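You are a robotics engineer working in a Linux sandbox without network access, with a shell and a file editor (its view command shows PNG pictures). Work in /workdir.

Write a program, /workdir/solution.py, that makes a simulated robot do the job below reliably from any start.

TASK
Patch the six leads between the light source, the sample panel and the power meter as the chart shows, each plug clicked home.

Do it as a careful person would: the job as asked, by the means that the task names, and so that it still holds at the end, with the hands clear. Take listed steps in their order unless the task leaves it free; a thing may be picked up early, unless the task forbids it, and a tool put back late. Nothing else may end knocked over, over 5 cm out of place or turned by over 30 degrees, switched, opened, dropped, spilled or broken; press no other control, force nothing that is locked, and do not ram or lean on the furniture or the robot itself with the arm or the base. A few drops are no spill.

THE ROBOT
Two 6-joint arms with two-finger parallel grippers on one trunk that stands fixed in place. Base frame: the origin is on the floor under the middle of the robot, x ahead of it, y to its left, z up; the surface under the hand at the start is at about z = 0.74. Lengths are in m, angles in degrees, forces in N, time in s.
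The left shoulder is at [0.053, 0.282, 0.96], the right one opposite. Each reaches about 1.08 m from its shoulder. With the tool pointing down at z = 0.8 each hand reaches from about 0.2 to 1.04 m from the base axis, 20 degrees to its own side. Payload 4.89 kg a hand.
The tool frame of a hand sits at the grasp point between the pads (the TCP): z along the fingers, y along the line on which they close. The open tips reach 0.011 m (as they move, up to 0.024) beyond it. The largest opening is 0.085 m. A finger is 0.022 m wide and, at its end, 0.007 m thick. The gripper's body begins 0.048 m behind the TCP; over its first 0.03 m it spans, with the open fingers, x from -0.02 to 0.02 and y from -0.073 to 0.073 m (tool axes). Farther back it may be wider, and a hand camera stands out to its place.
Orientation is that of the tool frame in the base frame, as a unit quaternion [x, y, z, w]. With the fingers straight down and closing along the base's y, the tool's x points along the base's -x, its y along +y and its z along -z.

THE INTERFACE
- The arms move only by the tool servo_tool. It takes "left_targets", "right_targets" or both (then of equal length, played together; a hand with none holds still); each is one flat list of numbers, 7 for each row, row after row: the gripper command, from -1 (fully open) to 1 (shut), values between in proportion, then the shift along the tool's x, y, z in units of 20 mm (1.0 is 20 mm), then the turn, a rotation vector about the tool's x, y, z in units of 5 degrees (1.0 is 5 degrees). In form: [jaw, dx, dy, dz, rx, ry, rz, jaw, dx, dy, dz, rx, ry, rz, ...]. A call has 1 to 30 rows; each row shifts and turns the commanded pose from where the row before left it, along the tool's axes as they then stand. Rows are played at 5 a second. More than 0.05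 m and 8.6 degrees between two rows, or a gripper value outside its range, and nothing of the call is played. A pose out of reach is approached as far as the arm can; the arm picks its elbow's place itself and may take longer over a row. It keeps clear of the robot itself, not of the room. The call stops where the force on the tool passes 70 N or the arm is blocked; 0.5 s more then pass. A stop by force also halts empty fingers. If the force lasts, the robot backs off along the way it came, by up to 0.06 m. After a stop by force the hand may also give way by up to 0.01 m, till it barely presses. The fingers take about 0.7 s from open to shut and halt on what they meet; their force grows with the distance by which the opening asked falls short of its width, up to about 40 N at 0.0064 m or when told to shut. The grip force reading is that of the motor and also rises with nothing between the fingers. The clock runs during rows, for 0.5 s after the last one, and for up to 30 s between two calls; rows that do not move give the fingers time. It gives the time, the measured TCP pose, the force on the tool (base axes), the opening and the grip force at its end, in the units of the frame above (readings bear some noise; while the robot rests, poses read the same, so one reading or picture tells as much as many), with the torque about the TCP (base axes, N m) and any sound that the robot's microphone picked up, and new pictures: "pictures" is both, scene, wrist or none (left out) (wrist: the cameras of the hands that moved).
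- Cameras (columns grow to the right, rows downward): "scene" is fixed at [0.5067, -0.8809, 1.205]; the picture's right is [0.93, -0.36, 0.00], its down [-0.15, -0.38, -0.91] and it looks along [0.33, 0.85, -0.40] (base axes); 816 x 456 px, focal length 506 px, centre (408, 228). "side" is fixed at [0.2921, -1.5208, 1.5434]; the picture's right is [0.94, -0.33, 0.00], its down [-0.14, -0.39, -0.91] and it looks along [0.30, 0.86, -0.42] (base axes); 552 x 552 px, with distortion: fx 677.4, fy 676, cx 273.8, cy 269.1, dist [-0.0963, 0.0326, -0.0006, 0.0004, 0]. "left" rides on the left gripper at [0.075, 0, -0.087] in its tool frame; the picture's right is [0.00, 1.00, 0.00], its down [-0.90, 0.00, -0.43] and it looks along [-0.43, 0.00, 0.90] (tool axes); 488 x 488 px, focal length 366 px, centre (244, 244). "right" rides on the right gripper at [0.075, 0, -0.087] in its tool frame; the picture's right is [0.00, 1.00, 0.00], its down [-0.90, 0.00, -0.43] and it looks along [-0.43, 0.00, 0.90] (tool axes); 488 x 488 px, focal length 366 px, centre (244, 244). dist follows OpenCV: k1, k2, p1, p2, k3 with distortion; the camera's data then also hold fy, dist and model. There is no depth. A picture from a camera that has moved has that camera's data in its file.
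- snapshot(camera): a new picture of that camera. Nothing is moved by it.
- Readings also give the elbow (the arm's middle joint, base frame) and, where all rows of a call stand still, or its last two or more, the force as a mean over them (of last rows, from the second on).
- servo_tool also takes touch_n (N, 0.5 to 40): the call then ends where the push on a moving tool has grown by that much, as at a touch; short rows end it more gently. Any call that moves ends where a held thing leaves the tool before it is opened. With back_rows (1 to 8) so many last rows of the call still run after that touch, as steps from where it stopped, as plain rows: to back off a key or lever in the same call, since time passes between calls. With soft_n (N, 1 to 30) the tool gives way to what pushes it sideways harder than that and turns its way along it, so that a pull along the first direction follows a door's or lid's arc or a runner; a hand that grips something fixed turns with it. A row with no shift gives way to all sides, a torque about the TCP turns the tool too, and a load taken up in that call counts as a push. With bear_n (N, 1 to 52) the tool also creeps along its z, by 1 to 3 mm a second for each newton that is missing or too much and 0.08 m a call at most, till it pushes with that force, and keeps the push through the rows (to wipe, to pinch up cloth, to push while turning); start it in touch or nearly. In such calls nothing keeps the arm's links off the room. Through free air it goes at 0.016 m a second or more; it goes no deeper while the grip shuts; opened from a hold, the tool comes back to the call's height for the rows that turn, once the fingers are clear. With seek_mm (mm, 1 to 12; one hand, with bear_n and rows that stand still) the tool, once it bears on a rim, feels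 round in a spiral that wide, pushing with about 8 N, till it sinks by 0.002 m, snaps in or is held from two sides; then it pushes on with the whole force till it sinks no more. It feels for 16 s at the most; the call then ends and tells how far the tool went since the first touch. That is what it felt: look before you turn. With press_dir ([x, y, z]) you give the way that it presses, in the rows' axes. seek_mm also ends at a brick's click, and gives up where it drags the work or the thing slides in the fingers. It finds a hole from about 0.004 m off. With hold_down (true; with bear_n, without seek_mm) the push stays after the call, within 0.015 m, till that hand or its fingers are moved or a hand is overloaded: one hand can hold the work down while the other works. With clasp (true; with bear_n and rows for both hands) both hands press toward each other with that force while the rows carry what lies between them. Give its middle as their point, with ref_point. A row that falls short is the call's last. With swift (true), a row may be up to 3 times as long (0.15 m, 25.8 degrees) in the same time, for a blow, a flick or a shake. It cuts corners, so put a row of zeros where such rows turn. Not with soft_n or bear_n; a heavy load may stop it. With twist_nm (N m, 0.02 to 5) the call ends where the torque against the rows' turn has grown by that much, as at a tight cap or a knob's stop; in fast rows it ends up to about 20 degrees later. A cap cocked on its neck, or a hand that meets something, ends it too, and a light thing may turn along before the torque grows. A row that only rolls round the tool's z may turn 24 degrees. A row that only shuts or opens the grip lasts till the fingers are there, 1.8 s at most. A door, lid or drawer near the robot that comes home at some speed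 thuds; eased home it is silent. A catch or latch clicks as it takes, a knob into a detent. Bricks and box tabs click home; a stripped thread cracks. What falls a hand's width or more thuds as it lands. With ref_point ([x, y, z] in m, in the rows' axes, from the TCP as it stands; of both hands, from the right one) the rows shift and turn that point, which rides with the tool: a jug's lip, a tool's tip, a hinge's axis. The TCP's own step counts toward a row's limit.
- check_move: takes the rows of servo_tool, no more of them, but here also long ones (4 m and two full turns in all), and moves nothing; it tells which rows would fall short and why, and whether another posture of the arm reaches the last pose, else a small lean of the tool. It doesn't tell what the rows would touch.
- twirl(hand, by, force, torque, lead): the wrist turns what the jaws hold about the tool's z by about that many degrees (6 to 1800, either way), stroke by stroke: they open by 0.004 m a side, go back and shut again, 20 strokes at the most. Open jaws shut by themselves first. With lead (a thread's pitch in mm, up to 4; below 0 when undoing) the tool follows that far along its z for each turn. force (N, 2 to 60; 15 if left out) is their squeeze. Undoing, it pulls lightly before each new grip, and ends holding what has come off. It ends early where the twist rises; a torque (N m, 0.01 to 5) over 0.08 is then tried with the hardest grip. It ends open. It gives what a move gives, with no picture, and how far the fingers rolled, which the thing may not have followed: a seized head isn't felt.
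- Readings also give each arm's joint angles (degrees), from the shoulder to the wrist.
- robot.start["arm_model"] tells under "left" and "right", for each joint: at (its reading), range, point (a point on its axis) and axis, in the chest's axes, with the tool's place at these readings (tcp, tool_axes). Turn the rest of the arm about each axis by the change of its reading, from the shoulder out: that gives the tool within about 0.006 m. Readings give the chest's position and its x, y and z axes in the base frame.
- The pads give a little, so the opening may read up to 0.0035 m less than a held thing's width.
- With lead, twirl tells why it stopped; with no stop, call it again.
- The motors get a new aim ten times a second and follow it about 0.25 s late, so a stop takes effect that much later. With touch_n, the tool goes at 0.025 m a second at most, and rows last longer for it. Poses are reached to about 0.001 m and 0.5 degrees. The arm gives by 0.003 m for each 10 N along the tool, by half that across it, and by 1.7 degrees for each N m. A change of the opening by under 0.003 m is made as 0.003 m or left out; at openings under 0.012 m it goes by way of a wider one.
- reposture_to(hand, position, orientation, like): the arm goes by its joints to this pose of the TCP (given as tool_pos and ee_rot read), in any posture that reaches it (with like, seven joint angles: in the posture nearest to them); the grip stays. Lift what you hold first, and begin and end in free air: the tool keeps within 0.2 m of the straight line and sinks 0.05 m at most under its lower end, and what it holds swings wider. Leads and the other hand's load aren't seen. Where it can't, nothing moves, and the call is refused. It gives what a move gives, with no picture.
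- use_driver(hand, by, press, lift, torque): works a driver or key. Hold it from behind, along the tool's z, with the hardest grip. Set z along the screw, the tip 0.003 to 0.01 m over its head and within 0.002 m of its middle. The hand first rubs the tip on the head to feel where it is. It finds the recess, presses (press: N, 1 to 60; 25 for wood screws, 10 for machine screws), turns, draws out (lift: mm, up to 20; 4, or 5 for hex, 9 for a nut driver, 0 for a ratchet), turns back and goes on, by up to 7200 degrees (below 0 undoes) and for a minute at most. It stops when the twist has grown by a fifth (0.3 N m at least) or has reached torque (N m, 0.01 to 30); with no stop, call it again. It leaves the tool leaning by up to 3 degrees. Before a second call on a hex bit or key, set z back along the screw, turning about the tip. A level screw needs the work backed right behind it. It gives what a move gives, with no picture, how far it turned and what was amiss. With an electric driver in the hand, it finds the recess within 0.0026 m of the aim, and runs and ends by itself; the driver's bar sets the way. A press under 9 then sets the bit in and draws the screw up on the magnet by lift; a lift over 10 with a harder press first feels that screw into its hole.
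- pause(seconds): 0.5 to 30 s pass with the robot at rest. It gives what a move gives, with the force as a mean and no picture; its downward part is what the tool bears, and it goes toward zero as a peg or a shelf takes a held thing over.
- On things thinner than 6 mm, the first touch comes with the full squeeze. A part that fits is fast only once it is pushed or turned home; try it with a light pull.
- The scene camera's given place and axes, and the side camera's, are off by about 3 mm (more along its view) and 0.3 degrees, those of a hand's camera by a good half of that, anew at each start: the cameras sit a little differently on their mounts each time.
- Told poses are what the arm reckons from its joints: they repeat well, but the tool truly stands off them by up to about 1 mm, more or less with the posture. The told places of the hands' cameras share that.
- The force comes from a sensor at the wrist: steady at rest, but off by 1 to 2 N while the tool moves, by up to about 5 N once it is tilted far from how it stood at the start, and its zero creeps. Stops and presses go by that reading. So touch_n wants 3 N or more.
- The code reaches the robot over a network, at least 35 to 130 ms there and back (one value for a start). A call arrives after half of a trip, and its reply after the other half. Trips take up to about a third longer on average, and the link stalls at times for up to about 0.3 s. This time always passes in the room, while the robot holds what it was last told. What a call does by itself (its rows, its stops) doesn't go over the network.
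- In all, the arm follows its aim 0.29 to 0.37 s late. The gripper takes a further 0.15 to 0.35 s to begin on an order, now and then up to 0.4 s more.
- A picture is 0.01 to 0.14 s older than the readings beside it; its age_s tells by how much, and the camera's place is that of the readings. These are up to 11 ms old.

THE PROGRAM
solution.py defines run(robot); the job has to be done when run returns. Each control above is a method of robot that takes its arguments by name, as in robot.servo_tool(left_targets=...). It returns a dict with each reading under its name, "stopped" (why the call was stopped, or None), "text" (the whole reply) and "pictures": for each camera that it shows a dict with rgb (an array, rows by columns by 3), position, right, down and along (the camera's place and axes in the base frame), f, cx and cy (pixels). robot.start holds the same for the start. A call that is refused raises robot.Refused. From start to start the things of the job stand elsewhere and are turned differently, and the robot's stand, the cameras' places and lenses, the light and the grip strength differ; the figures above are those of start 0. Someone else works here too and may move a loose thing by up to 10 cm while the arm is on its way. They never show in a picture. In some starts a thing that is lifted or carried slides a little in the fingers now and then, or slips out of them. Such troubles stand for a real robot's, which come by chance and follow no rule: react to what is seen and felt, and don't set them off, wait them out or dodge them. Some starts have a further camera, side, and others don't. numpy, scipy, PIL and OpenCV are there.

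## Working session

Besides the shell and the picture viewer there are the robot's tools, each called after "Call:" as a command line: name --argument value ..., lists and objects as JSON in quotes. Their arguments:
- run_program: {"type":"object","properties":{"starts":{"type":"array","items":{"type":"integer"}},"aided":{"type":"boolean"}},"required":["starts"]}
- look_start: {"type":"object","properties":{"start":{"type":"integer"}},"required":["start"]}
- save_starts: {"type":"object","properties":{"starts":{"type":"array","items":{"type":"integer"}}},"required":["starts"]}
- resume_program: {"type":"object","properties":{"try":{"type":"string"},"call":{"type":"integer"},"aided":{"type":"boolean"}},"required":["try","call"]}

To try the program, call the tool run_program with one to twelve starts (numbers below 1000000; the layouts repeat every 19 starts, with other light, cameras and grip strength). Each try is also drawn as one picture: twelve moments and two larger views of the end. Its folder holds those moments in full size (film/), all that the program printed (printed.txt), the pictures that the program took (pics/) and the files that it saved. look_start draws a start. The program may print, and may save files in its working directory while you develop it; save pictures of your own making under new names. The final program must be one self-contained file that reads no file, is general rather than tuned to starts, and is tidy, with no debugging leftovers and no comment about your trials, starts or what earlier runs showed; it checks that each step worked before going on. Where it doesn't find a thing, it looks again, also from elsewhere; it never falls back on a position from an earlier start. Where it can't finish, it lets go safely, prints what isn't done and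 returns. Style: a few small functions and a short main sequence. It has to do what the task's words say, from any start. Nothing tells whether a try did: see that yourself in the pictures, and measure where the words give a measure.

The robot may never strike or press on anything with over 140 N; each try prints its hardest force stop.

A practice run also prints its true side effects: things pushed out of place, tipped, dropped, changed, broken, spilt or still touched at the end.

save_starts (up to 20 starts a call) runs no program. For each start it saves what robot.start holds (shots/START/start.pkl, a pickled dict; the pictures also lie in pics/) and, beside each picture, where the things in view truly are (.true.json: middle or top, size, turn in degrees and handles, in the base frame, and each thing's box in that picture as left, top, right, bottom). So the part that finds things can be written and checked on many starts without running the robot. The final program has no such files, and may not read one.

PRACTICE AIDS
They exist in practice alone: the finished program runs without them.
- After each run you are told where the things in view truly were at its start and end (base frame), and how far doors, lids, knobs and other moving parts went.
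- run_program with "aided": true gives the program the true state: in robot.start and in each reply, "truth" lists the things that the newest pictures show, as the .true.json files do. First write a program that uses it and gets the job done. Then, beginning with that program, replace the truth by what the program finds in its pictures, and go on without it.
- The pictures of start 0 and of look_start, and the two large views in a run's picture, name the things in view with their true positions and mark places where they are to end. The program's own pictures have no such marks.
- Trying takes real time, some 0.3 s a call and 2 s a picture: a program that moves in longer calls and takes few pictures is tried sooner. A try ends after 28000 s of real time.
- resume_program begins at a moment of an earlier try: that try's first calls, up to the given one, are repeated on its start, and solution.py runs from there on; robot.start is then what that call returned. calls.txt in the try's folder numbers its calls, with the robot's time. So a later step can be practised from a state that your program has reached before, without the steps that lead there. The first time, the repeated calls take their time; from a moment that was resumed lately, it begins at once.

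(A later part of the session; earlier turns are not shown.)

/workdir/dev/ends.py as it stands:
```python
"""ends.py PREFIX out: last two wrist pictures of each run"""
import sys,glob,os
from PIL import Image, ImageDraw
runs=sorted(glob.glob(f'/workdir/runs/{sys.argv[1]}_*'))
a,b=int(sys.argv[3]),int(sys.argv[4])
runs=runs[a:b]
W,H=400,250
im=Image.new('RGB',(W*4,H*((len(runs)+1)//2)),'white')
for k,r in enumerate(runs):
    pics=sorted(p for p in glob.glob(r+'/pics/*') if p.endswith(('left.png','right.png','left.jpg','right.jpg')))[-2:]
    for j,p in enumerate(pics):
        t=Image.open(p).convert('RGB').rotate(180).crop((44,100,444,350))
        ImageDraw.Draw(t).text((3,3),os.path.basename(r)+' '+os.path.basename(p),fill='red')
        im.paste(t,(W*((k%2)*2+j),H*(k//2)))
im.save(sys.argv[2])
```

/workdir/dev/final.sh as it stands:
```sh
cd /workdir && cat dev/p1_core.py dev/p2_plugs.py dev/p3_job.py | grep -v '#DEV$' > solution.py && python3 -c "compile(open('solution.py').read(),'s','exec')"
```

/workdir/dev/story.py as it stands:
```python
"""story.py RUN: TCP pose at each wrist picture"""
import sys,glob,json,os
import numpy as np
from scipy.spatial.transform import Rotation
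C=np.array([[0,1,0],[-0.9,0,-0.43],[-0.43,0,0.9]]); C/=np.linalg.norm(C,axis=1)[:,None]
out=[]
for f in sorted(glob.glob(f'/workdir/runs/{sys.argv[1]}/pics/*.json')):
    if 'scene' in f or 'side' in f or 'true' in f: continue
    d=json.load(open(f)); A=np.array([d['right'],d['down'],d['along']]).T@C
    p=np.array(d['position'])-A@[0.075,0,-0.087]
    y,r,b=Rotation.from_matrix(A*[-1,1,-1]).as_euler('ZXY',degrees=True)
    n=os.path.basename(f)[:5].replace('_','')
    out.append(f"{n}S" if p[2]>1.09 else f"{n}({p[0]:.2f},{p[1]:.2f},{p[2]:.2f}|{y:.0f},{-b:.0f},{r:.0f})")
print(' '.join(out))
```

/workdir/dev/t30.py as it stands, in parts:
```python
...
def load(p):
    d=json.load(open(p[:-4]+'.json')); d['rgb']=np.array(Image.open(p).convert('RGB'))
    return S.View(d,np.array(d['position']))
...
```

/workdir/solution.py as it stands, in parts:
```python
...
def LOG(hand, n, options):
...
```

Call:
resume_program --try "054_start386" --call 290

```text
start 386: the program ran to its end; ended at 1364 s after 167 calls; force stops 0; side effects: none; picture: runs/059_start386/film.png
truly, at the start (base frame, m): yellow test lead middle [0.687, 0.117, 0.742]; yellow test plug middle [0.664, -0.083, 0.745], turned 178.0 degrees; yellow test plug middle [0.699, -0.019, 0.745], turned 178.0 degrees; orange test lead middle [0.801, -0.39, 0.742]; orange test plug middle [0.782, -0.193, 0.745], turned 1.0 degrees; orange test plug middle [0.816, -0.258, 0.745], turned 1.0 degrees; purple test lead middle [0.827, 0.127, 0.742]; purple test plug middle [0.817, -0.07, 0.745], turned -179.0 degrees; purple test plug middle [0.848, -0.004, 0.745], turned -179.0 degrees; green test lead middle [0.737, -0.417, 0.742]; green test plug middle [0.7, -0.221, 0.745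], turned -5.0 degrees; green test plug middle [0.726, -0.289, 0.745], turned -5.0 degrees; red test lead middle [0.799, 0.016, 0.744]; red test plug middle [0.826, -0.167, 0.745], turned 173.0 degrees; red test plug middle [0.866, -0.106, 0.745], turned 173.0 degrees; blue test lead middle [0.683, -0.544, 0.742]
truly, at the end (base frame, m): yellow test lead middle [0.827, -0.011, 0.77]; yellow test plug middle [0.885, -0.178, 0.786], turned -90.0 degrees; yellow test plug middle [0.885, 0.106, 0.786], turned -91.0 degrees; orange test lead middle [0.807, -0.059, 0.773]; orange test plug middle [0.886, 0.062, 0.786], turned -90.0 degrees; orange test plug middle [0.886, -0.09, 0.786], turned -90.0 degrees; purple test lead middle [0.787, -0.112, 0.751]; purple test plug middle [0.885, -0.267, 0.786], turned -90.0 degrees; purple test plug middle [0.885, 0.017, 0.785], turned -90.0 degrees; green test lead middle [0.752, -0.315, 0.756]; green test plug middle [0.886, -0.134, 0.786], turned -90.0 degrees; green test plug middle [0.885, -0.462, 0.786], turned -90.0 degrees; red test lead middle [0.853, -0.321, 0.752]; red test plug middle [0.885, -0.222, 0.785], turned -90.0 degrees; red test plug middle [0.885, -0.506, 0.786], turned -90.0 degrees; blue test lead middle [0.75, -0.43, 0.75]
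[]
```

```bash
cd /workdir; grep -v '^  #' runs/059_start386/log.txt | cut -c1-150 | grep -v inspect | tr '\n' ';' | cut -c1-3500; python3 - <<'EOF'
import cv2,numpy as np,glob,json
F=[f for f in sorted(glob.glob('runs/059_start386/pics/*_right.png')) if (d:=json.load(open(f[:-4]+'.json')))['position'][2]>1.15 and abs(d['right'][2])<0.05 and d['position'][0]>0.6]
T=[]
for f in F[:8]:
    im=cv2.imread(f)[::-1,::-1][100:400].copy(); cv2.putText(im,f[-13:],(2,14),0,.6,(255,255,0),2); T.append(im)
while len(T)%3: T.append(T[0]*0)
cv2.imwrite('dev/a.png',np.vstack([np.hstack(T[i:i+3]) for i in range(0,len(T),3)]))
EOF
```

```text
fingers [296.  296.4] 118.2 365.8 [ 75.5698   0.9046 -89.4515];fingers [297.3 297.7] 120.1 373.0 [ 74.4613  -0.8925 -87.0404];survey g(0.700,-0.221,85,0.8);touch -1.3;gap 0.0;touch -1.2;gap 0.0;touch -1.3;gap 0.0;survey g(0.844,-0.222,77,0.6);JOB green 1 OUT right -0.024 -24.0;close (0.8441,-0.2208,75.5,0.74,True);grasp -0.024 -24.0;slide (0.798,-0.259,76);touch 2.8;survey g(0.841,-0.225,74,0.7);JOB green 1 OUT right -0.106 0.0;grasp -0.106 0.0;slide (0.795,-0.264,74);touch 2.9;gap 0.0;survey g(0.842,-0.226,74,0.7);JOB green 1 OUT right -0.121 0.0;grasp -0.121 0.0;slide (0.796,-0.264,74);touch 3.4;gap 0.0;survey g(0.842,-0.225,73,0.7);JOB green 1 OUT right -0.061 -9.0;grasp -0.061 -9.0;slide (0.796,-0.264,73);touch -0.1;gap 1.6;survey g(0.812,-0.258,78,0.7);JOB green 1 OUT right -0.024 0.0;close (0.8108,-0.2570,79.6,0.83,False);grasp -0.024 0.0;slide (0.796,-0.244,80);touch 0.8;gap 8.4;survey g(0.798,-0.246,80,0.7);JOB green 1 OUT right 0.0 0.0;close (0.7967,-0.2449,80.4,0.81,False);grasp 0.0 0.0;touch 0.4;gap 14.4;hold green [284.2 340.9] [ 0.0156 -0.0039  0.3081] [-0.0173  0.0184] foreign 0.000 blunt 0.00;fed 5.1;pushed 1 OUT snap 11.8;
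```

View /workdir/dev/a.png

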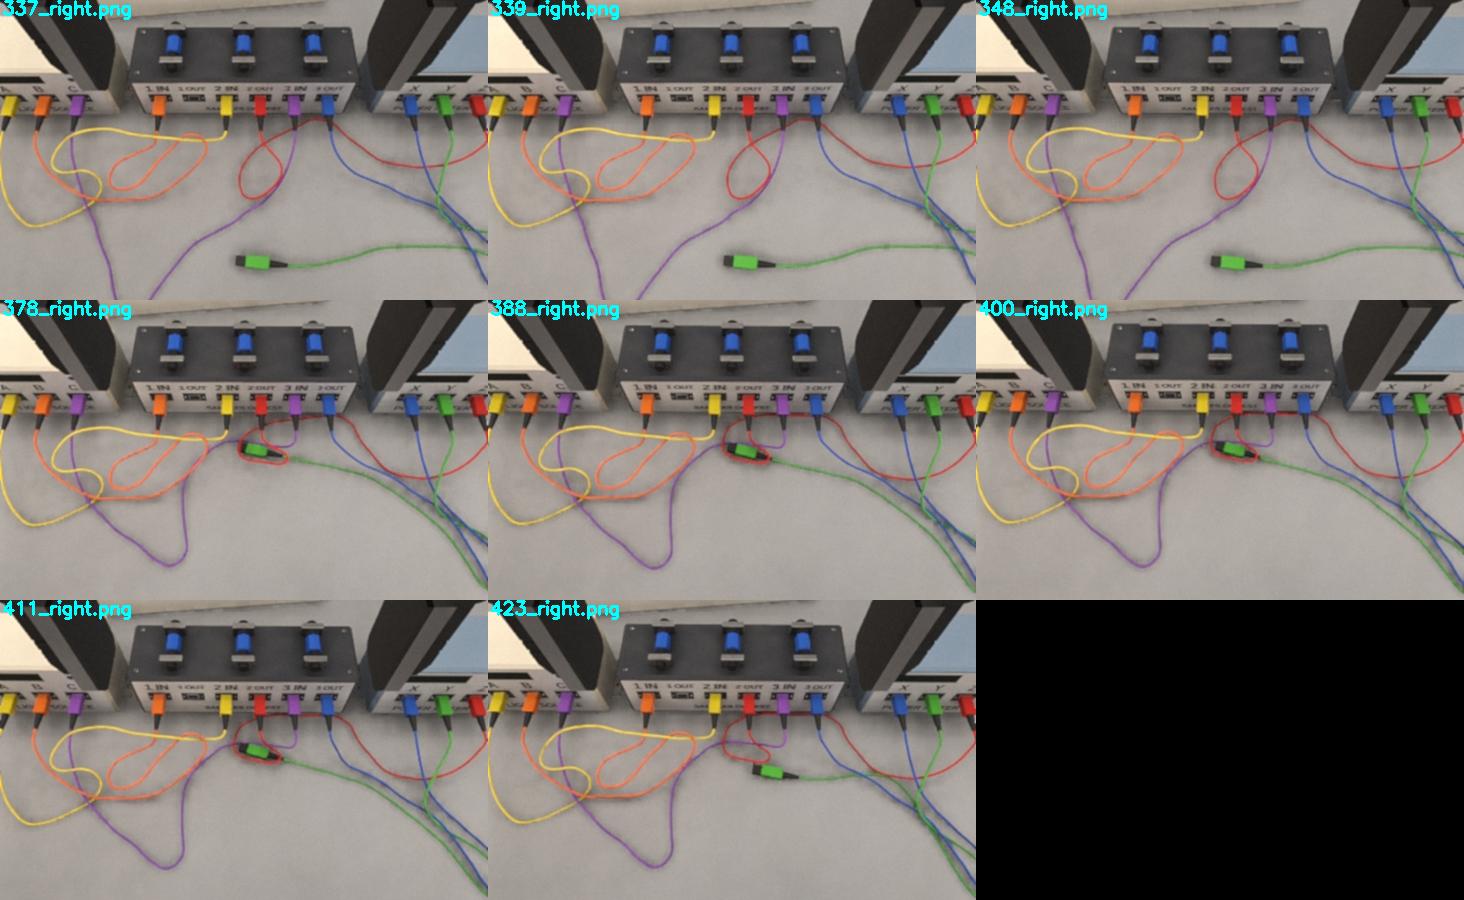

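```bash
cd /workdir; sh dev/final.sh; mkdir -p dev/v14; cp dev/p?_*.py solution.py dev/v14/; md5sum solution.py; grep -c "LOG\|#DEV" solution.py; python3 -m pyflakes solution.py 2>&1 | head; diff dev/v13/solution.py solution.py
```

```text
aee3d655b43478c78366c9e4e2195039  solution.py
0
python3.13: No module named pyflakes
44a45
> HOPELESS = 5.0  # the cost of a grasp that has failed so often that the plug is better moved by its cable
528a530,534
> def from_behind(part, cost):
>     """The shut fingers between a stretch of cable and the boxes."""
>     return Grasp(replace(part, place=part.place + 0.014 * heading(0.0)), -0.3, 90.0, 0.0, 0.0, most_roll=36, cost=cost)
> 
> 
805c811
<     return grasp.part if hand.holds and hand.gap > PLUG_HEIGHT - 0.001 else None
---
>     return grasp.part if lies_flat(hand) or lies_on_side(hand) else None
917a924,932
> def rake(hand, station, grasp):
>     """Set the shut fingers down between a cable and the boxes, and draw it out from under the seated plugs."""
>     station.tried.append(grasp)
>     hand.alone().move(grasp.pose(0.2))
>     take(hand, grasp, 0.0)
>     hand.shift(-0.11 * heading(0.0), step=0.006, touch_n=12)
>     let_go(hand, station, 0.0)
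> 
> 
1073c1088
<             for port in station.open_ports(plug.colour) if grasp else ():
---
>             for port in station.open_ports(plug.colour) if grasp and grasp.cost < HOPELESS else ():
1081,1083c1096,1120
< def choose_cable(station, hands, only_hanging):
<     """A hand and a grasp on the cable of a lead that has a plug out of sight, or None."""
<     known = station.plugs + [port for port in station.ports if port.filled]
---
> def cable_grasps(station, colour, last_resort):
>     """Grasps on the cable of a lead that has a plug out of sight or, as a last resort, one that can't be got at."""
>     def cost(part):
>         if len(ends) < 2:
>             return 2 * part.place[0] - sum(np.linalg.norm(part.place - end.place) for end in ends)
>         return 5 * min(part.distance(plug) for plug in loose)
> 
>     loose = [plug for plug in station.plugs if plug.colour == colour]
>     ends = loose + [port for port in station.ports if port.filled and port.colour == colour]
>     wanted = len(ends) < 2 or last_resort and loose
>     hanging, lying = [], []
>     for bench in station.maps if wanted else ():
>         for part in bench.stretches(colour):
>             inside = part.place[0] - station.edge
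>             if len(ends) < 2 and 0.01 < inside < 0.03 and abs(part.yaw) < 65:
>                 hanging.append(Grasp(part.moved((0.012 - inside) / heading(part.yaw)[0]), -0.3, 0.0, WIDE, 45.0))
>             if 0.02 < inside < BENCH_DEPTH - 0.09:
>                 lying.append(bench.pinch(part, -0.3, cost(part)))
>             elif inside > 0.02 and abs(part.yaw) > 40:
>                 lying.append(from_behind(part, cost(part)))
>     return hanging + lying if hanging or last_resort else []
> 
> 
> def choose_cable(station, hands, last_resort):
>     """A hand and a grasp with which to bring out a plug by its cable, or None."""
1085,1091c1122
<         ends = [end.place for end in known if end.colour == colour]
<         parts = [(bench, part) for bench in station.maps for part in bench.stretches(colour)] if len(ends) < 2 else []
<         grasps = [Grasp(part.moved((station.edge + 0.012 - part.place[0]) / heading(part.yaw)[0]), -0.3, 0.0, WIDE, 45.0)
<                   for _, part in parts if 0.01 < part.place[0] - station.edge < 0.03 and abs(part.yaw) < 65]
<         if grasps or not only_hanging:
<             grasps += [bench.pinch(part, -0.3, 2 * part.place[0] - sum(np.linalg.norm(part.place - end) for end in ends))
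<                        for bench, part in parts if station.edge + 0.02 < part.place[0] < station.face - 0.09]
---
>         grasps = cable_grasps(station, colour, last_resort)
1137c1168
<     cable = choose_cable(station, hands, only_hanging=bool(job))
---
>     cable = choose_cable(station, hands, last_resort=not job)
1139c1170,1171
<         fish(cable[0], station, cable[1])
---
>         hand, grasp = cable
>         (fish if grasp.gap else rake)(hand, station, grasp)
```

Call:
run_program --starts '[392,393,394,395,396,397,398,399,402,403,407,410]'

```text
start 392: the program ran to its end; ended at 1259 s after 387 calls; force stops 0; side effects: none; picture: runs/060_start392/film.png
truly, at the start (base frame, m): yellow test lead middle [0.625, 0.041, 0.692]; yellow test plug middle [0.688, -0.123, 0.745], turned -162.0 degrees; yellow test plug middle [0.694, -0.051, 0.745], turned -147.0 degrees; orange test lead middle [0.864, -0.423, 0.742]; orange test plug middle [0.846, -0.226, 0.745], turned 1.0 degrees; orange test plug middle [0.879, -0.29, 0.745], turned 1.0 degrees; purple test lead middle [0.833, 0.047, 0.742]; purple test plug middle [0.75, -0.132, 0.745], turned 159.0 degrees; purple test plug middle [0.803, -0.082, 0.745], turned 159.0 degrees; green test lead middle [0.7, -0.434, 0.742]; green test plug middle [0.757, -0.244, 0.745], turned -22.0 degrees; green test plug middle [0.764, -0.315, 0.745], turned -22.0 degrees; red test lead middle [0.697, 0.194, 0.742]; red test plug middle [0.777, 0.012, 0.745], turned -153.0 degrees; red test plug middle [0.775, 0.084, 0.745], turned -152.0 degrees; blue test lead middle [0.644, -0.45, 0.738]
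truly, at the end (base frame, m): yellow test lead middle [0.74, 0.004, 0.754]; yellow test plug middle [0.885, -0.128, 0.786], turned -90.0 degrees; yellow test plug middle [0.886, 0.155, 0.786], turned -90.0 degrees; orange test lead middle [0.806, -0.055, 0.76]; orange test plug middle [0.886, 0.111, 0.786], turned -90.0 degrees; orange test plug middle [0.886, -0.04, 0.786], turned -90.0 degrees; purple test lead middle [0.746, -0.049, 0.756]; purple test plug middle [0.885, -0.216, 0.786], turned -90.0 degrees; purple test plug middle [0.885, 0.067, 0.786], turned -90.0 degrees; green test lead middle [0.751, -0.261, 0.756]; green test plug middle [0.885, -0.084, 0.786], turned -90.0 degrees; green test plug middle [0.885, -0.412, 0.786], turned -90.0 degrees; red test lead middle [0.741, -0.322, 0.756]; red test plug middle [0.885, -0.456, 0.786], turned -90.0 degrees; red test plug middle [0.885, -0.172, 0.786], turned -90.0 degrees; blue test lead middle [0.753, -0.323, 0.753]
All six leads are patched.

start 393: the program ran to its end; ended at 1014 s after 329 calls; force stops 0; side effects: none; picture: runs/060_start393/film.png
truly, at the start (base frame, m): yellow test lead middle [0.662, 0.134, 0.742]; yellow test plug middle [0.679, -0.067, 0.745], turned -171.0 degrees; yellow test plug middle [0.701, 0.002, 0.745], turned -171.0 degrees; orange test lead middle [0.777, -0.369, 0.742]; orange test plug middle [0.854, -0.188, 0.745], turned -27.0 degrees; orange test plug middle [0.854, -0.259, 0.745], turned -27.0 degrees; purple test lead middle [0.805, 0.166, 0.743]; purple test plug middle [0.86, -0.025, 0.745], turned -159.0 degrees; purple test plug middle [0.866, 0.05, 0.745], turned -163.0 degrees; green test lead middle [0.763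, -0.354, 0.743]; green test plug middle [0.72, -0.156, 0.745], turned 9.0 degrees; green test plug middle [0.757, -0.227, 0.745], turned -6.0 degrees; red test lead middle [0.788, 0.226, 0.742]; red test plug middle [0.759, 0.025, 0.745], turned -179.0 degrees; red test plug middle [0.795, 0.096, 0.745], turned 178.0 degrees; blue test lead middle [0.682, -0.403, 0.742]
truly, at the end (base frame, m): yellow test lead middle [0.74, 0.004, 0.754]; yellow test plug middle [0.885, -0.128, 0.786], turned -90.0 degrees; yellow test plug middle [0.886, 0.156, 0.786], turned -90.0 degrees; orange test lead middle [0.813, -0.068, 0.764]; orange test plug middle [0.885, 0.111, 0.786], turned -89.0 degrees; orange test plug middle [0.885, -0.04, 0.786], turned -90.0 degrees; purple test lead middle [0.764, -0.031, 0.755]; purple test plug middle [0.885, -0.216, 0.786], turned -90.0 degrees; purple test plug middle [0.885, 0.068, 0.786], turned -91.0 degrees; green test lead middle [0.829, -0.228, 0.763]; green test plug middle [0.885, -0.412, 0.786], turned -90.0 degrees; green test plug middle [0.886, -0.084, 0.786], turned -90.0 degrees; red test lead middle [0.758, -0.264, 0.755]; red test plug middle [0.885, -0.456, 0.786], turned -90.0 degrees; red test plug middle [0.885, -0.172, 0.786], turned -90.0 degrees; blue test lead middle [0.744, -0.377, 0.752]
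All six leads are patched.

start 394: the program ran to its end; ended at 1310 s after 404 calls; force stops 0; side effects: none; picture: runs/060_start394/film.png
truly, at the start (base frame, m): yellow test lead middle [0.786, 0.049, 0.743]; yellow test plug middle [0.702, -0.121, 0.745], turned 145.0 degrees; yellow test plug middle [0.765, -0.085, 0.745], turned 145.0 degrees; orange test lead middle [0.815, -0.407, 0.742]; orange test plug middle [0.774, -0.214, 0.745], turned 8.0 degrees; orange test plug middle [0.814, -0.274, 0.745], turned 8.0 degrees; purple test lead middle [0.783, 0.259, 0.742]; purple test plug middle [0.772, 0.062, 0.745], turned -179.0 degrees; purple test plug middle [0.803, 0.127, 0.745], turned -179.0 degrees; green test lead middle [0.671, -0.431, 0.742]; green test plug middle [0.709, -0.241, 0.745], turned -4.0 degrees; green test plug middle [0.723, -0.302, 0.745], turned -16.0 degrees; red test lead middle [0.676, 0.17, 0.742]; red test plug middle [0.67, -0.03, 0.745], turned -177.0 degrees; red test plug middle [0.699, 0.037, 0.745], turned -177.0 degrees; blue test lead middle [0.637, -0.382, 0.742]
truly, at the end (base frame, m): yellow test lead middle [0.753, 0.03, 0.764]; yellow test plug middle [0.836, 0.206, 0.786], turned -90.0 degrees; yellow test plug middle [0.835, -0.078, 0.786], turned -90.0 degrees; orange test lead middle [0.716, 0.008, 0.753]; orange test plug middle [0.836, 0.161, 0.786], turned -90.0 degrees; orange test plug middle [0.836, 0.01, 0.786], turned -90.0 degrees; purple test lead middle [0.713, -0.013, 0.752]; purple test plug middle [0.835, -0.165, 0.786], turned -92.0 degrees; purple test plug middle [0.836, 0.117, 0.786], turned -90.0 degrees; green test lead middle [0.734, -0.192,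 0.759]; green test plug middle [0.835, -0.035, 0.785], turned -89.0 degrees; green test plug middle [0.835, -0.362, 0.786], turned -90.0 degrees; red test lead middle [0.698, -0.256, 0.753]; red test plug middle [0.835, -0.406, 0.786], turned -90.0 degrees; red test plug middle [0.835, -0.122, 0.786], turned -90.0 degrees; blue test lead middle [0.758, -0.15, 0.767]
All six leads are patched.

start 395: the program ran to its end; ended at 1328 s after 434 calls; force stops 0; side effects: none; picture: runs/060_start395/film.png
truly, at the start (base frame, m): yellow test lead middle [0.62, 0.287, 0.742]; yellow test plug middle [0.654, 0.088, 0.745], turned -166.0 degrees; yellow test plug middle [0.669, 0.159, 0.745], turned -166.0 degrees; orange test lead middle [0.794, -0.244, 0.742]; orange test plug middle [0.765, -0.056, 0.745], turned 17.0 degrees; orange test plug middle [0.815, -0.109, 0.745], turned 17.0 degrees; purple test lead middle [0.789, 0.308, 0.742]; purple test plug middle [0.797, 0.111, 0.745], turned -174.0 degrees; purple test plug middle [0.821, 0.179, 0.745], turned -174.0 degrees; green test lead middle [0.608, -0.229, 0.739]; green test plug middle [0.686, -0.046, 0.745], turned -27.0 degrees; green test plug middle [0.685, -0.118, 0.745], turned -27.0 degrees; red test lead middle [0.704, 0.231, 0.742]; red test plug middle [0.699, 0.032, 0.745], turned -177.0 degrees; red test plug middle [0.728, 0.098, 0.745], turned -177.0 degrees; blue test lead middle [0.604, -0.394, 0.741]
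truly, at the end (base frame, m): yellow test lead middle [0.749, 0.058, 0.765]; yellow test plug middle [0.835, -0.028, 0.785], turned -90.0 degrees; yellow test plug middle [0.836, 0.255, 0.786], turned -89.0 degrees; orange test lead middle [0.737, 0.057, 0.759]; orange test plug middle [0.836, 0.211, 0.786], turned -89.0 degrees; orange test plug middle [0.836, 0.06, 0.786], turned -90.0 degrees; purple test lead middle [0.695, 0.033, 0.752]; purple test plug middle [0.835, -0.116, 0.786], turned -90.0 degrees; purple test plug middle [0.835, 0.167, 0.786], turned -89.0 degrees; green test lead middle [0.716, -0.164, 0.761]; green test plug middle [0.836, 0.016, 0.786], turned -90.0 degrees; green test plug middle [0.835, -0.312, 0.786], turned -90.0 degrees; red test lead middle [0.695, -0.194, 0.757]; red test plug middle [0.835, -0.356, 0.786], turned -90.0 degrees; red test plug middle [0.836, -0.072, 0.786], turned -90.0 degrees; blue test lead middle [0.689, -0.269, 0.754]
Freeing the right hand: a cable hangs on a finger
All six leads are patched.

start 396: the program ran to its end; ended at 1607 s after 525 calls; force stops 0; side effects: none; picture: runs/060_start396/film.png
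truly, at the start (base frame, m): yellow test lead middle [0.624, 0.166, 0.686]; yellow test plug middle [0.686, 0.007, 0.745], turned -162.0 degrees; yellow test plug middle [0.69, 0.079, 0.746], turned -145.0 degrees; orange test lead middle [0.84, -0.331, 0.742]; orange test plug middle [0.783, -0.151, 0.745], turned 27.0 degrees; orange test plug middle [0.842, -0.194, 0.745], turned 27.0 degrees; purple test lead middle [0.786, 0.183, 0.743]; purple test plug middle [0.828, -0.011, 0.745], turned -167.0 degrees; purple test plug middle [0.841, 0.065, 0.745], turned -170.0 degrees; green test lead middle [0.704, -0.432, 0.742]; green test plug middle [0.77, -0.244, 0.745], turned -24.0 degrees; green test plug middle [0.773, -0.316, 0.745], turned -24.0 degrees; red test lead middle [0.785, 0.151, 0.743]; red test plug middle [0.743, -0.045, 0.745], turned 173.0 degrees; red test plug middle [0.786, 0.017, 0.745], turned 168.0 degrees; blue test lead middle [0.615, -0.354, 0.662]
truly, at the end (base frame, m): yellow test lead middle [0.743, 0.012, 0.754]; yellow test plug middle [0.886, -0.128, 0.786], turned -90.0 degrees; yellow test plug middle [0.886, 0.156, 0.786], turned -90.0 degrees; orange test lead middle [0.764, -0.033, 0.757]; orange test plug middle [0.885, 0.112, 0.786], turned -89.0 degrees; orange test plug middle [0.885, -0.04, 0.787], turned 90.0 degrees; purple test lead middle [0.794, -0.058, 0.767]; purple test plug middle [0.885, -0.215, 0.786], turned -91.0 degrees; purple test plug middle [0.885, 0.068, 0.786], turned -91.0 degrees; green test lead middle [0.75, -0.238, 0.755]; green test plug middle [0.885, -0.084, 0.786], turned -90.0 degrees; green test plug middle [0.885, -0.411, 0.786], turned -91.0 degrees; red test lead middle [0.81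, -0.226, 0.774]; red test plug middle [0.885, -0.456, 0.786], turned -91.0 degrees; red test plug middle [0.885, -0.171, 0.786], turned -91.0 degrees; blue test lead middle [0.733, -0.361, 0.754]
Freeing the right hand: the cable is taut or the plug is lost
All six leads are patched.

start 397: the program ran to its end; ended at 929 s after 297 calls; force stops 0; side effects: none; picture: runs/060_start397/film.png
truly, at the start (base frame, m): yellow test lead middle [0.679, 0.129, 0.742]; yellow test plug middle [0.679, -0.072, 0.745], turned -176.0 degrees; yellow test plug middle [0.707, -0.005, 0.745], turned -176.0 degrees; orange test lead middle [0.847, -0.418, 0.742]; orange test plug middle [0.839, -0.229, 0.745], turned 12.0 degrees; orange test plug middle [0.884, -0.286, 0.745], turned 12.0 degrees; purple test lead middle [0.762, 0.036, 0.745]; purple test plug middle [0.845, -0.137, 0.745], turned -150.0 degrees; purple test plug middle [0.84, -0.064, 0.745], turned -150.0 degrees; green test lead middle [0.717, -0.524, 0.742]; green test plug middle [0.775, -0.333, 0.745], turned -21.0 degrees; green test plug middle [0.781, -0.405, 0.745], turned -21.0 degrees; red test lead middle [0.802, 0.088, 0.742]; red test plug middle [0.736, -0.1, 0.745], turned 165.0 degrees; red test plug middle [0.784, -0.046, 0.745], turned 165.0 degrees; blue test lead middle [0.684, -0.459, 0.743]
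truly, at the end (base frame, m): yellow test lead middle [0.738, 0.023, 0.756]; yellow test plug middle [0.886, -0.128, 0.786], turned -90.0 degrees; yellow test plug middle [0.886, 0.155, 0.786], turned -90.0 degrees; orange test lead middle [0.755, -0.037, 0.757]; orange test plug middle [0.886, 0.111, 0.786], turned -90.0 degrees; orange test plug middle [0.886, -0.04, 0.786], turned -90.0 degrees; purple test lead middle [0.749, -0.051, 0.755]; purple test plug middle [0.885, -0.216, 0.786], turned -90.0 degrees; purple test plug middle [0.886, 0.067, 0.786], turned -90.0 degrees; green test lead middle [0.748, -0.267, 0.758]; green test plug middle [0.886, -0.084, 0.786], turned -90.0 degrees; green test plug middle [0.885, -0.412, 0.786], turned -90.0 degrees; red test lead middle [0.775, -0.244, 0.761]; red test plug middle [0.885, -0.456, 0.786], turned -91.0 degrees; red test plug middle [0.886, -0.172, 0.786], turned -90.0 degrees; blue test lead middle [0.725, -0.324, 0.753]
All six leads are patched.

start 398: the program ran to its end; ended at 1125 s after 360 calls; force stops 0; side effects: none; picture: runs/060_start398/film.png
truly, at the start (base frame, m): yellow test lead middle [0.661, 0.264, 0.742]; yellow test plug middle [0.679, 0.063, 0.745], turned -171.0 degrees; yellow test plug middle [0.7, 0.133, 0.745], turned -171.0 degrees; orange test lead middle [0.811, -0.394, 0.742]; orange test plug middle [0.825, -0.198, 0.745], turned -8.0 degrees; orange test plug middle [0.847, -0.266, 0.745], turned -8.0 degrees; purple test lead middle [0.83, 0.263, 0.742]; purple test plug middle [0.84, 0.066, 0.745], turned -173.0 degrees; purple test plug middle [0.864, 0.135, 0.745], turned -173.0 degrees; green test lead middle [0.77, -0.354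, 0.742]; green test plug middle [0.744, -0.155, 0.745], turned 5.0 degrees; green test plug middle [0.781, -0.222, 0.745], turned -6.0 degrees; red test lead middle [0.75, 0.166, 0.742]; red test plug middle [0.733, -0.032, 0.745], turned -171.0 degrees; red test plug middle [0.754, 0.037, 0.745], turned -171.0 degrees; blue test lead middle [0.678, -0.408, 0.742]
truly, at the end (base frame, m): yellow test lead middle [0.739, 0.059, 0.754]; yellow test plug middle [0.885, -0.078, 0.785], turned -90.0 degrees; yellow test plug middle [0.886, 0.206, 0.786], turned -90.0 degrees; orange test lead middle [0.79, 0.014, 0.756]; orange test plug middle [0.886, 0.162, 0.786], turned -89.0 degrees; orange test plug middle [0.885, 0.01, 0.786], turned -90.0 degrees; purple test lead middle [0.749, 0.01, 0.753]; purple test plug middle [0.885, -0.166, 0.786], turned -90.0 degrees; purple test plug middle [0.886, 0.118, 0.786], turned -90.0 degrees; green test lead middle [0.809, -0.192, 0.754]; green test plug middle [0.885, -0.362, 0.786], turned -90.0 degrees; green test plug middle [0.886, -0.035, 0.786], turned -90.0 degrees; red test lead middle [0.761, -0.214, 0.756]; red test plug middle [0.885, -0.406, 0.786], turned -90.0 degrees; red test plug middle [0.886, -0.122, 0.786], turned -90.0 degrees; blue test lead middle [0.745, -0.328, 0.752]
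All six leads are patched.

start 399: the program ran to its end; ended at 1182 s after 384 calls; force stops 0; side effects: none; picture: runs/060_start399/film.png
truly, at the start (base frame, m): yellow test lead middle [0.669, 0.237, 0.742]; yellow test plug middle [0.682, 0.036, 0.745], turned -172.0 degrees; yellow test plug middle [0.705, 0.105, 0.745], turned -172.0 degrees; orange test lead middle [0.804, -0.302, 0.743]; orange test plug middle [0.814, -0.108, 0.745], turned -8.0 degrees; orange test plug middle [0.837, -0.177, 0.745], turned -8.0 degrees; purple test lead middle [0.878, 0.256, 0.742]; purple test plug middle [0.831, 0.064, 0.745], turned 170.0 degrees; purple test plug middle [0.874, 0.123, 0.745], turned 170.0 degrees; green test lead middle [0.789, -0.448, 0.742]; green test plug middle [0.751, -0.252, 0.745], turned 7.0 degrees; green test plug middle [0.791, -0.313, 0.745], turned 7.0 degrees; red test lead middle [0.76, 0.072, 0.742]; red test plug middle [0.69, -0.115, 0.745], turned 164.0 degrees; red test plug middle [0.739, -0.061, 0.745], turned 164.0 degrees; blue test lead middle [0.672, -0.422, 0.742]
truly, at the end (base frame, m): yellow test lead middle [0.738, 0.08, 0.756]; yellow test plug middle [0.886, -0.078, 0.786], turned -90.0 degrees; yellow test plug middle [0.886, 0.205, 0.786], turned -90.0 degrees; orange test lead middle [0.759, 0.013, 0.756]; orange test plug middle [0.886, 0.161, 0.786], turned -90.0 degrees; orange test plug middle [0.886, 0.01, 0.786], turned -90.0 degrees; purple test lead middle [0.748, 0.003, 0.753]; purple test plug middle [0.885, -0.166, 0.786], turned -91.0 degrees; purple test plug middle [0.886, 0.118, 0.786], turned -90.0 degrees; green test lead middle [0.759, -0.216, 0.757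]; green test plug middle [0.885, -0.034, 0.786], turned -90.0 degrees; green test plug middle [0.885, -0.362, 0.786], turned -91.0 degrees; red test lead middle [0.753, -0.218, 0.756]; red test plug middle [0.885, -0.406, 0.786], turned -91.0 degrees; red test plug middle [0.886, -0.122, 0.786], turned -90.0 degrees; blue test lead middle [0.731, -0.284, 0.761]
All six leads are patched.

start 402: the program ran to its end; ended at 1260 s after 415 calls; force stops 0; side effects: none; picture: runs/060_start402/film.png
truly, at the start (base frame, m): yellow test lead middle [0.565, 0.093, 0.662]; yellow test plug middle [0.627, -0.044, 0.745], turned -159.0 degrees; yellow test plug middle [0.627, 0.031, 0.746], turned -137.0 degrees; orange test lead middle [0.763, -0.52, 0.742]; orange test plug middle [0.794, -0.325, 0.745], turned -13.0 degrees; orange test plug middle [0.81, -0.396, 0.745], turned -13.0 degrees; purple test lead middle [0.769, 0.085, 0.742]; purple test plug middle [0.772, -0.112, 0.745], turned -165.0 degrees; purple test plug middle [0.786, -0.041, 0.745], turned -165.0 degrees; green test lead middle [0.699, -0.424, 0.742]; green test plug middle [0.712, -0.225, 0.745], turned -19.0 degrees; green test plug middle [0.721, -0.297, 0.745], turned -19.0 degrees; red test lead middle [0.724, 0.116, 0.742]; red test plug middle [0.703, -0.082, 0.745], turned 178.0 degrees; red test plug middle [0.737, -0.019, 0.745], turned 178.0 degrees; blue test lead middle [0.607, -0.465, 0.741]
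truly, at the end (base frame, m): yellow test lead middle [0.69, 0.023, 0.752]; yellow test plug middle [0.835, -0.128, 0.786], turned -90.0 degrees; yellow test plug middle [0.835, 0.155, 0.786], turned -90.0 degrees; orange test lead middle [0.758, -0.032, 0.758]; orange test plug middle [0.836, -0.04, 0.786], turned -90.0 degrees; orange test plug middle [0.836, 0.112, 0.786], turned -90.0 degrees; purple test lead middle [0.756, -0.069, 0.767]; purple test plug middle [0.835, -0.216, 0.786], turned -91.0 degrees; purple test plug middle [0.836, 0.067, 0.786], turned -89.0 degrees; green test lead middle [0.71, -0.262, 0.755]; green test plug middle [0.836, -0.084, 0.786], turned -90.0 degrees; green test plug middle [0.835, -0.412, 0.786], turned -90.0 degrees; red test lead middle [0.726, -0.245, 0.758]; red test plug middle [0.835, -0.456, 0.786], turned -91.0 degrees; red test plug middle [0.835, -0.172, 0.786], turned -90.0 degrees; blue test lead middle [0.681, -0.349, 0.752]
All six leads are patched.

start 403: the program ran to its end; ended at 1438 s after 462 calls; force stops 0; side effects: none; picture: runs/060_start403/film.png
truly, at the start (base frame, m): yellow test lead middle [0.688, 0.266, 0.742]; yellow test plug middle [0.67, 0.065, 0.745], turned 179.0 degrees; yellow test plug middle [0.703, 0.129, 0.745], turned 179.0 degrees; orange test lead middle [0.834, -0.287, 0.745]; orange test plug middle [0.85, -0.094, 0.745], turned -7.0 degrees; orange test plug middle [0.874, -0.162, 0.745], turned -7.0 degrees; purple test lead middle [0.84, 0.154, 0.742]; purple test plug middle [0.793, -0.028, 0.745], turned 155.0 degrees; purple test plug middle [0.85, 0.017, 0.745], turned 155.0 degrees; green test lead middle [0.86, -0.446, 0.742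]; green test plug middle [0.83, -0.249, 0.745], turned 5.0 degrees; green test plug middle [0.867, -0.311, 0.745], turned 5.0 degrees; red test lead middle [0.746, 0.258, 0.742]; red test plug middle [0.744, 0.059, 0.745], turned -177.0 degrees; red test plug middle [0.772, 0.126, 0.745], turned -177.0 degrees; blue test lead middle [0.628, -0.36, 0.702]
truly, at the end (base frame, m): yellow test lead middle [0.742, 0.082, 0.752]; yellow test plug middle [0.886, -0.078, 0.786], turned -90.0 degrees; yellow test plug middle [0.886, 0.205, 0.786], turned -90.0 degrees; orange test lead middle [0.8, 0.012, 0.767]; orange test plug middle [0.886, 0.01, 0.786], turned -90.0 degrees; orange test plug middle [0.886, 0.161, 0.786], turned -90.0 degrees; purple test lead middle [0.817, -0.008, 0.768]; purple test plug middle [0.885, -0.166, 0.786], turned -90.0 degrees; purple test plug middle [0.886, 0.118, 0.786], turned -90.0 degrees; green test lead middle [0.749, -0.212, 0.755]; green test plug middle [0.886, -0.034, 0.786], turned -90.0 degrees; green test plug middle [0.885, -0.362, 0.786], turned -90.0 degrees; red test lead middle [0.752, -0.219, 0.759]; red test plug middle [0.885, -0.405, 0.786], turned -92.0 degrees; red test plug middle [0.885, -0.123, 0.786], turned -89.0 degrees; blue test lead middle [0.732, -0.308, 0.754]
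Freeing the left hand: the cable is taut or the plug is lost
Freeing the left hand: the cable is taut or the plug is lost
Freeing the left hand: stopped in row 1 (left hand): the force on the tool changed by as much as was asked; the commanded pose now lies on the row's line, as far along as the tool got
Freeing the left hand: stopped in row 1 (left hand): the force on the tool changed by as much as was asked; the commanded pose now lies on the row's line, as far along as the tool got
All six leads are patched.

start 407: the program ran to its end; ended at 1976 s after 650 calls; force stops 0; side effects: none; picture: runs/060_start407/film.png
truly, at the start (base frame, m): yellow test lead middle [0.565, 0.04, 0.662]; yellow test plug middle [0.627, -0.098, 0.745], turned -159.0 degrees; yellow test plug middle [0.627, -0.022, 0.746], turned -136.0 degrees; orange test lead middle [0.794, -0.344, 0.742]; orange test plug middle [0.763, -0.158, 0.745], turned 20.0 degrees; orange test plug middle [0.815, -0.208, 0.745], turned 20.0 degrees; purple test lead middle [0.717, 0.11, 0.742]; purple test plug middle [0.795, -0.072, 0.745], turned -153.0 degrees; purple test plug middle [0.794, 0.001, 0.745], turned -153.0 degrees; green test lead middle [0.697, -0.392, 0.742]; green test plug middle [0.71, -0.197, 0.745], turned -25.0 degrees; green test plug middle [0.711, -0.269, 0.745], turned -25.0 degrees; red test lead middle [0.65, 0.191, 0.742]; red test plug middle [0.735, 0.01, 0.745], turned -151.0 degrees; red test plug middle [0.731, 0.083, 0.745], turned -151.0 degrees; blue test lead middle [0.648, -0.43, 0.742]
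truly, at the end (base frame, m): yellow test lead middle [0.751, 0.013, 0.762]; yellow test plug middle [0.835, -0.078, 0.786], turned -92.0 degrees; yellow test plug middle [0.836, 0.205, 0.786], turned -89.0 degrees; orange test lead middle [0.75, 0.008, 0.755]; orange test plug middle [0.836, 0.01, 0.786], turned -90.0 degrees; orange test plug middle [0.836, 0.161, 0.786], turned -89.0 degrees; purple test lead middle [0.748, -0.038, 0.757]; purple test plug middle [0.835, -0.166, 0.786], turned -90.0 degrees; purple test plug middle [0.836, 0.117, 0.786], turned -89.0 degrees; green test lead middle [0.699, -0.215, 0.757]; green test plug middle [0.836, -0.034, 0.786], turned -90.0 degrees; green test plug middle [0.835, -0.362, 0.786], turned -90.0 degrees; red test lead middle [0.771, -0.193, 0.771]; red test plug middle [0.835, -0.406, 0.786], turned -91.0 degrees; red test plug middle [0.835, -0.122, 0.786], turned -90.0 degrees; blue test lead middle [0.696, -0.289, 0.757]
All six leads are patched.

start 410: the program ran to its end; ended at 1463 s after 481 calls; force stops 0; side effects: none; picture: runs/060_start410/film.png
truly, at the start (base frame, m): yellow test lead middle [0.665, 0.138, 0.742]; yellow test plug middle [0.669, -0.063, 0.745], turned -175.0 degrees; yellow test plug middle [0.695, 0.004, 0.745], turned -175.0 degrees; orange test lead middle [0.785, -0.371, 0.742]; orange test plug middle [0.846, -0.184, 0.745], turned -24.0 degrees; orange test plug middle [0.85, -0.255, 0.745], turned -23.0 degrees; purple test lead middle [0.847, 0.092, 0.743]; purple test plug middle [0.818, -0.095, 0.745], turned 167.0 degrees; purple test plug middle [0.864, -0.039, 0.745], turned 167.0 degrees; green test lead middle [0.773,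 -0.414, 0.743]; green test plug middle [0.761, -0.214, 0.745], turned -1.0 degrees; green test plug middle [0.79, -0.284, 0.745], turned -7.0 degrees; red test lead middle [0.79, 0.006, 0.742]; red test plug middle [0.683, -0.162, 0.745], turned 151.0 degrees; red test plug middle [0.742, -0.12, 0.745], turned 151.0 degrees; blue test lead middle [0.712, -0.477, 0.742]
truly, at the end (base frame, m): yellow test lead middle [0.769, -0.092, 0.756]; yellow test plug middle [0.886, -0.178, 0.786], turned -90.0 degrees; yellow test plug middle [0.885, 0.106, 0.786], turned -89.0 degrees; orange test lead middle [0.798, -0.097, 0.766]; orange test plug middle [0.885, 0.062, 0.786], turned -91.0 degrees; orange test plug middle [0.885, -0.089, 0.786], turned -91.0 degrees; purple test lead middle [0.741, -0.121, 0.752]; purple test plug middle [0.886, -0.266, 0.786], turned -90.0 degrees; purple test plug middle [0.885, 0.018, 0.786], turned -90.0 degrees; green test lead middle [0.811, -0.273, 0.773]; green test plug middle [0.886, -0.134, 0.786], turned -90.0 degrees; green test plug middle [0.886, -0.462, 0.786], turned -90.0 degrees; red test lead middle [0.746, -0.337, 0.754]; red test plug middle [0.885, -0.505, 0.786], turned -92.0 degrees; red test plug middle [0.886, -0.222, 0.786], turned -90.0 degrees; blue test lead middle [0.744, -0.426, 0.753]
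All six leads are patched.
```

```bash
cd /workdir; python3 dev/ends.py 060 dev/a.png 0 6; python3 dev/ends.py 060 dev/b.png 6 12; sed -i 's,runs/04\[23\]_\*,runs/06[0-9]_*,' dev/t30.py; python3 dev/t30.py; python3 dev/story.py 060_start407 | fold -w 220
```

```text
060_start392  0.03 -0.13  0.04  0.22  0.48  0.16  0.00 -0.11 -0.13  0.43  0.28  0.19
060_start393 -0.34 -0.22  0.06 -0.22 -0.25 -0.33 -0.29 -0.38 -0.07  0.16  0.15 -0.02
060_start394  0.13 -0.35  0.37 -0.26  0.46 -0.31  0.15  0.16  0.30 -0.39 -0.26  0.03
060_start395 -0.30 -0.15  0.46 -0.29  0.19  0.39  0.05  0.56 -0.07 -0.13 -0.23 -0.17
060_start396 -0.07 -0.37  0.10 -0.82 -0.14 -0.66  0.06 -0.21 -0.32  0.32  0.31 -0.34
060_start397  0.26 -0.22  0.14 -0.89 -0.72 -0.59 -0.67 -0.42 -0.73 -0.04 -0.03 -0.36
060_start398  0.08  0.04  0.34  0.04 -0.04  0.27 -0.29  0.14  0.18 -0.30 -0.52 -0.57
060_start399  0.00  0.14  0.43 -0.20 -0.09  0.19  0.00  0.40  0.06  0.51  0.50  0.19
060_start402  0.00 -0.01  0.45 -0.01  0.32  0.10 -0.27  0.28  0.27  0.57 -0.08  0.22
060_start403 -0.43 -0.49 -0.27 -0.34  0.21  0.18  0.17  0.29 -0.10  0.31  0.09  0.42
060_start407 -0.07 -0.03  0.12  0.05  0.14  0.48 -0.49 -0.51 -0.21 -0.41 -0.27 -0.70
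060_start410  0.22  0.50  0.58 -0.09 -0.02 -0.11 -0.22  0.26 -0.28  0.06 -0.06  0.27
median        0.00 -0.14  0.24 -0.21  0.06  0.13 -0.11  0.15 -0.08  0.11 -0.04  0.00
std           0.21  0.25  0.23  0.32  0.32  0.36  0.25  0.34  0.27  0.33  0.28  0.34
000lS 000r(0.68,-0.29,1.05|-0,-0,0) 002l(0.76,0.26,0.93|0,35,0) 003l(0.76,0.11,0.93|0,35,0) 005l(0.76,-0.04,0.93|0,35,-0) 008r(0.76,-0.42,0.93|0,35,-0) 009r(0.76,-0.27,0.93|0,35,-0) 010r(0.76,-0.12,0.93|0,35,0) 012r(0.72
,-0.07,1.00|0,65,-0) 014rS 017l(0.62,-0.02,0.83|-47,10,-0) 028l(0.79,0.21,0.83|0,10,-0) 037l(0.79,0.21,0.91|0,11,-0) 040lS 043r(0.62,-0.10,0.83|-49,10,-0) 054r(0.79,-0.08,0.83|0,10,0) 063r(0.79,-0.08,0.91|0,11,0) 066rS 0
67r(0.77,-0.22,0.84|-71,-0,24) 078r(0.75,-0.23,0.91|-86,-0,24) 081rS 082r(0.75,-0.21,0.84|102,10,-0) 097r(0.75,-0.15,0.91|104,10,-0) 099rS 102l(0.68,-0.14,0.83|106,10,-0) 112l(0.79,0.16,0.83|-0,10,0) 120l(0.79,0.16,0.91|
0,15,-0) 123lS 125lS 127lS 129lS 141l(0.60,0.32,0.91|0,45,0) 144lS 146lS 148lS 150lS 161l(0.60,0.25,0.91|0,45,-0) 164lS 166lS 169lS 171lS 184l(0.75,0.09,0.91|-60,-0,-0) 187lS 189lS 191lS 193lS 194l(0.79,-0.00,0.83|-63,0,
0) 204l(0.75,0.04,0.91|-63,-0,-0) 207lS 209lS 211lS 213lS 214l(0.77,0.02,0.84|-67,10,0) 223l(0.79,0.12,0.83|0,9,-0) 230l(0.79,0.12,0.91|0,10,0) 233lS 235lS 237lS 239r(0.79,-0.07,0.83|-63,-0,-0) 245r(0.75,-0.05,0.91|-62,-
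0,-0) 248rS 250rS 252rS 254rS 263r(0.74,0.05,0.91|-69,-0,-0) 266rS 268rS 270rS 272rS 279r(0.75,0.01,0.91|-70,0,0) 281rS 282r(0.79,-0.07,0.83|-62,-0,-0) 288r(0.75,-0.05,0.91|-64,-0,-0) 291rS 293rS 295rS 297rS 306r(0.74,0.
07,0.91|-71,-0,-0) 309rS 310r(0.71,-0.15,0.83|-6,-0,-0) 319r(0.75,-0.11,0.91|-85,-0,0) 321rS 323rS 325rS 328rS 329r(0.70,-0.14,0.84|108,10,-0) 337r(0.79,0.01,0.83|0,10,0) 344r(0.79,0.01,0.91|-0,11,-0) 347rS 348r(0.67,-0.
30,0.84|89,10,0) 356r(0.79,-0.32,0.83|0,10,-0) 363r(0.79,-0.32,0.91|0,10,-0) 366rS 367r(0.63,-0.23,0.84|90,10,0) 375r(0.79,-0.21,0.83|0,10,0) 382r(0.79,-0.21,0.91|0,10,-0) 385rS 387rS 389rS 399l(0.72,0.20,0.91|29,-1,0) 4
01lS 404lS 406lS 407l(0.77,0.27,0.83|-35,-0,0) 413l(0.75,0.23,0.91|-53,0,3) 415lS 417lS 419lS 420l(0.77,0.27,0.83|-33,0,0) 430l(0.75,0.31,0.91|-85,0,-0) 432lS 434lS 436lS 437l(0.77,0.28,0.83|111,10,0) 450l(0.75,0.24,0.91
|49,10,0) 452lS 454lS 456lS 458r(0.70,0.24,0.83|58,10,-0) 471r(0.71,0.24,0.91|28,10,0) 474l(0.71,0.24,0.83|29,0,0) 493r(0.78,-0.12,0.83|0,10,0) 500r(0.78,-0.12,0.91|0,10,-0) 502rS 504r(0.75,-0.03,0.83|-41,-1,0) 517r(0.79
,-0.17,0.83|-0,10,-0) 528r(0.80,-0.17,0.91|0,15,1) 537r(0.77,-0.17,0.91|0,10,0) 540rS 541r(0.70,0.11,0.84|-86,10,-0) 551r(0.79,-0.41,0.83|0,10,-0) 558r(0.79,-0.41,0.91|0,11,0) 560rS 562r(0.69,-0.20,0.84|78,10,-0) 570r(0.
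79,-0.04,0.83|0,10,-0) 577r(0.79,-0.04,0.91|1,11,0) 579rS 580r(0.72,-0.26,0.84|86,10,0) 590r(0.79,-0.36,0.83|0,10,0) 598r(0.79,-0.36,0.91|0,10,0) 601l(0.78,0.16,0.91|-0,25,0) 609l(0.77,0.12,0.91|0,9,-0) 610l(0.78,-0.03,0
.91|-0,24,-0) 618l(0.77,-0.08,0.91|-0,10,-0) 622r(0.78,-0.17,0.91|0,25,-0) 623r(0.78,-0.36,0.91|0,25,-0) 625rS 626r(0.79,-0.19,0.84|-29,-0,24) 635r(0.75,-0.20,0.91|-28,-0,24) 637rS 638r(0.78,-0.18,0.84|-47,10,-0) 651r(0.
75,-0.16,0.91|-47,10,0) 654l(0.70,-0.16,0.83|-47,-0,-0) 656lS 658r(0.70,-0.18,0.84|-69,10,-0) 672r(0.72,-0.20,0.91|-68,10,-0) 676l(0.65,-0.20,0.83|-68,-0,-0) 694r(0.78,-0.17,0.83|-0,10,-0) 701r(0.79,-0.17,0.91|0,9,0) 705
l(0.78,0.16,0.90|0,25,-0) 706l(0.78,-0.03,0.91|-0,25,0) 709r(0.78,-0.17,0.90|-0,25,-0) 710r(0.79,-0.36,0.91|0,25,-0)
```

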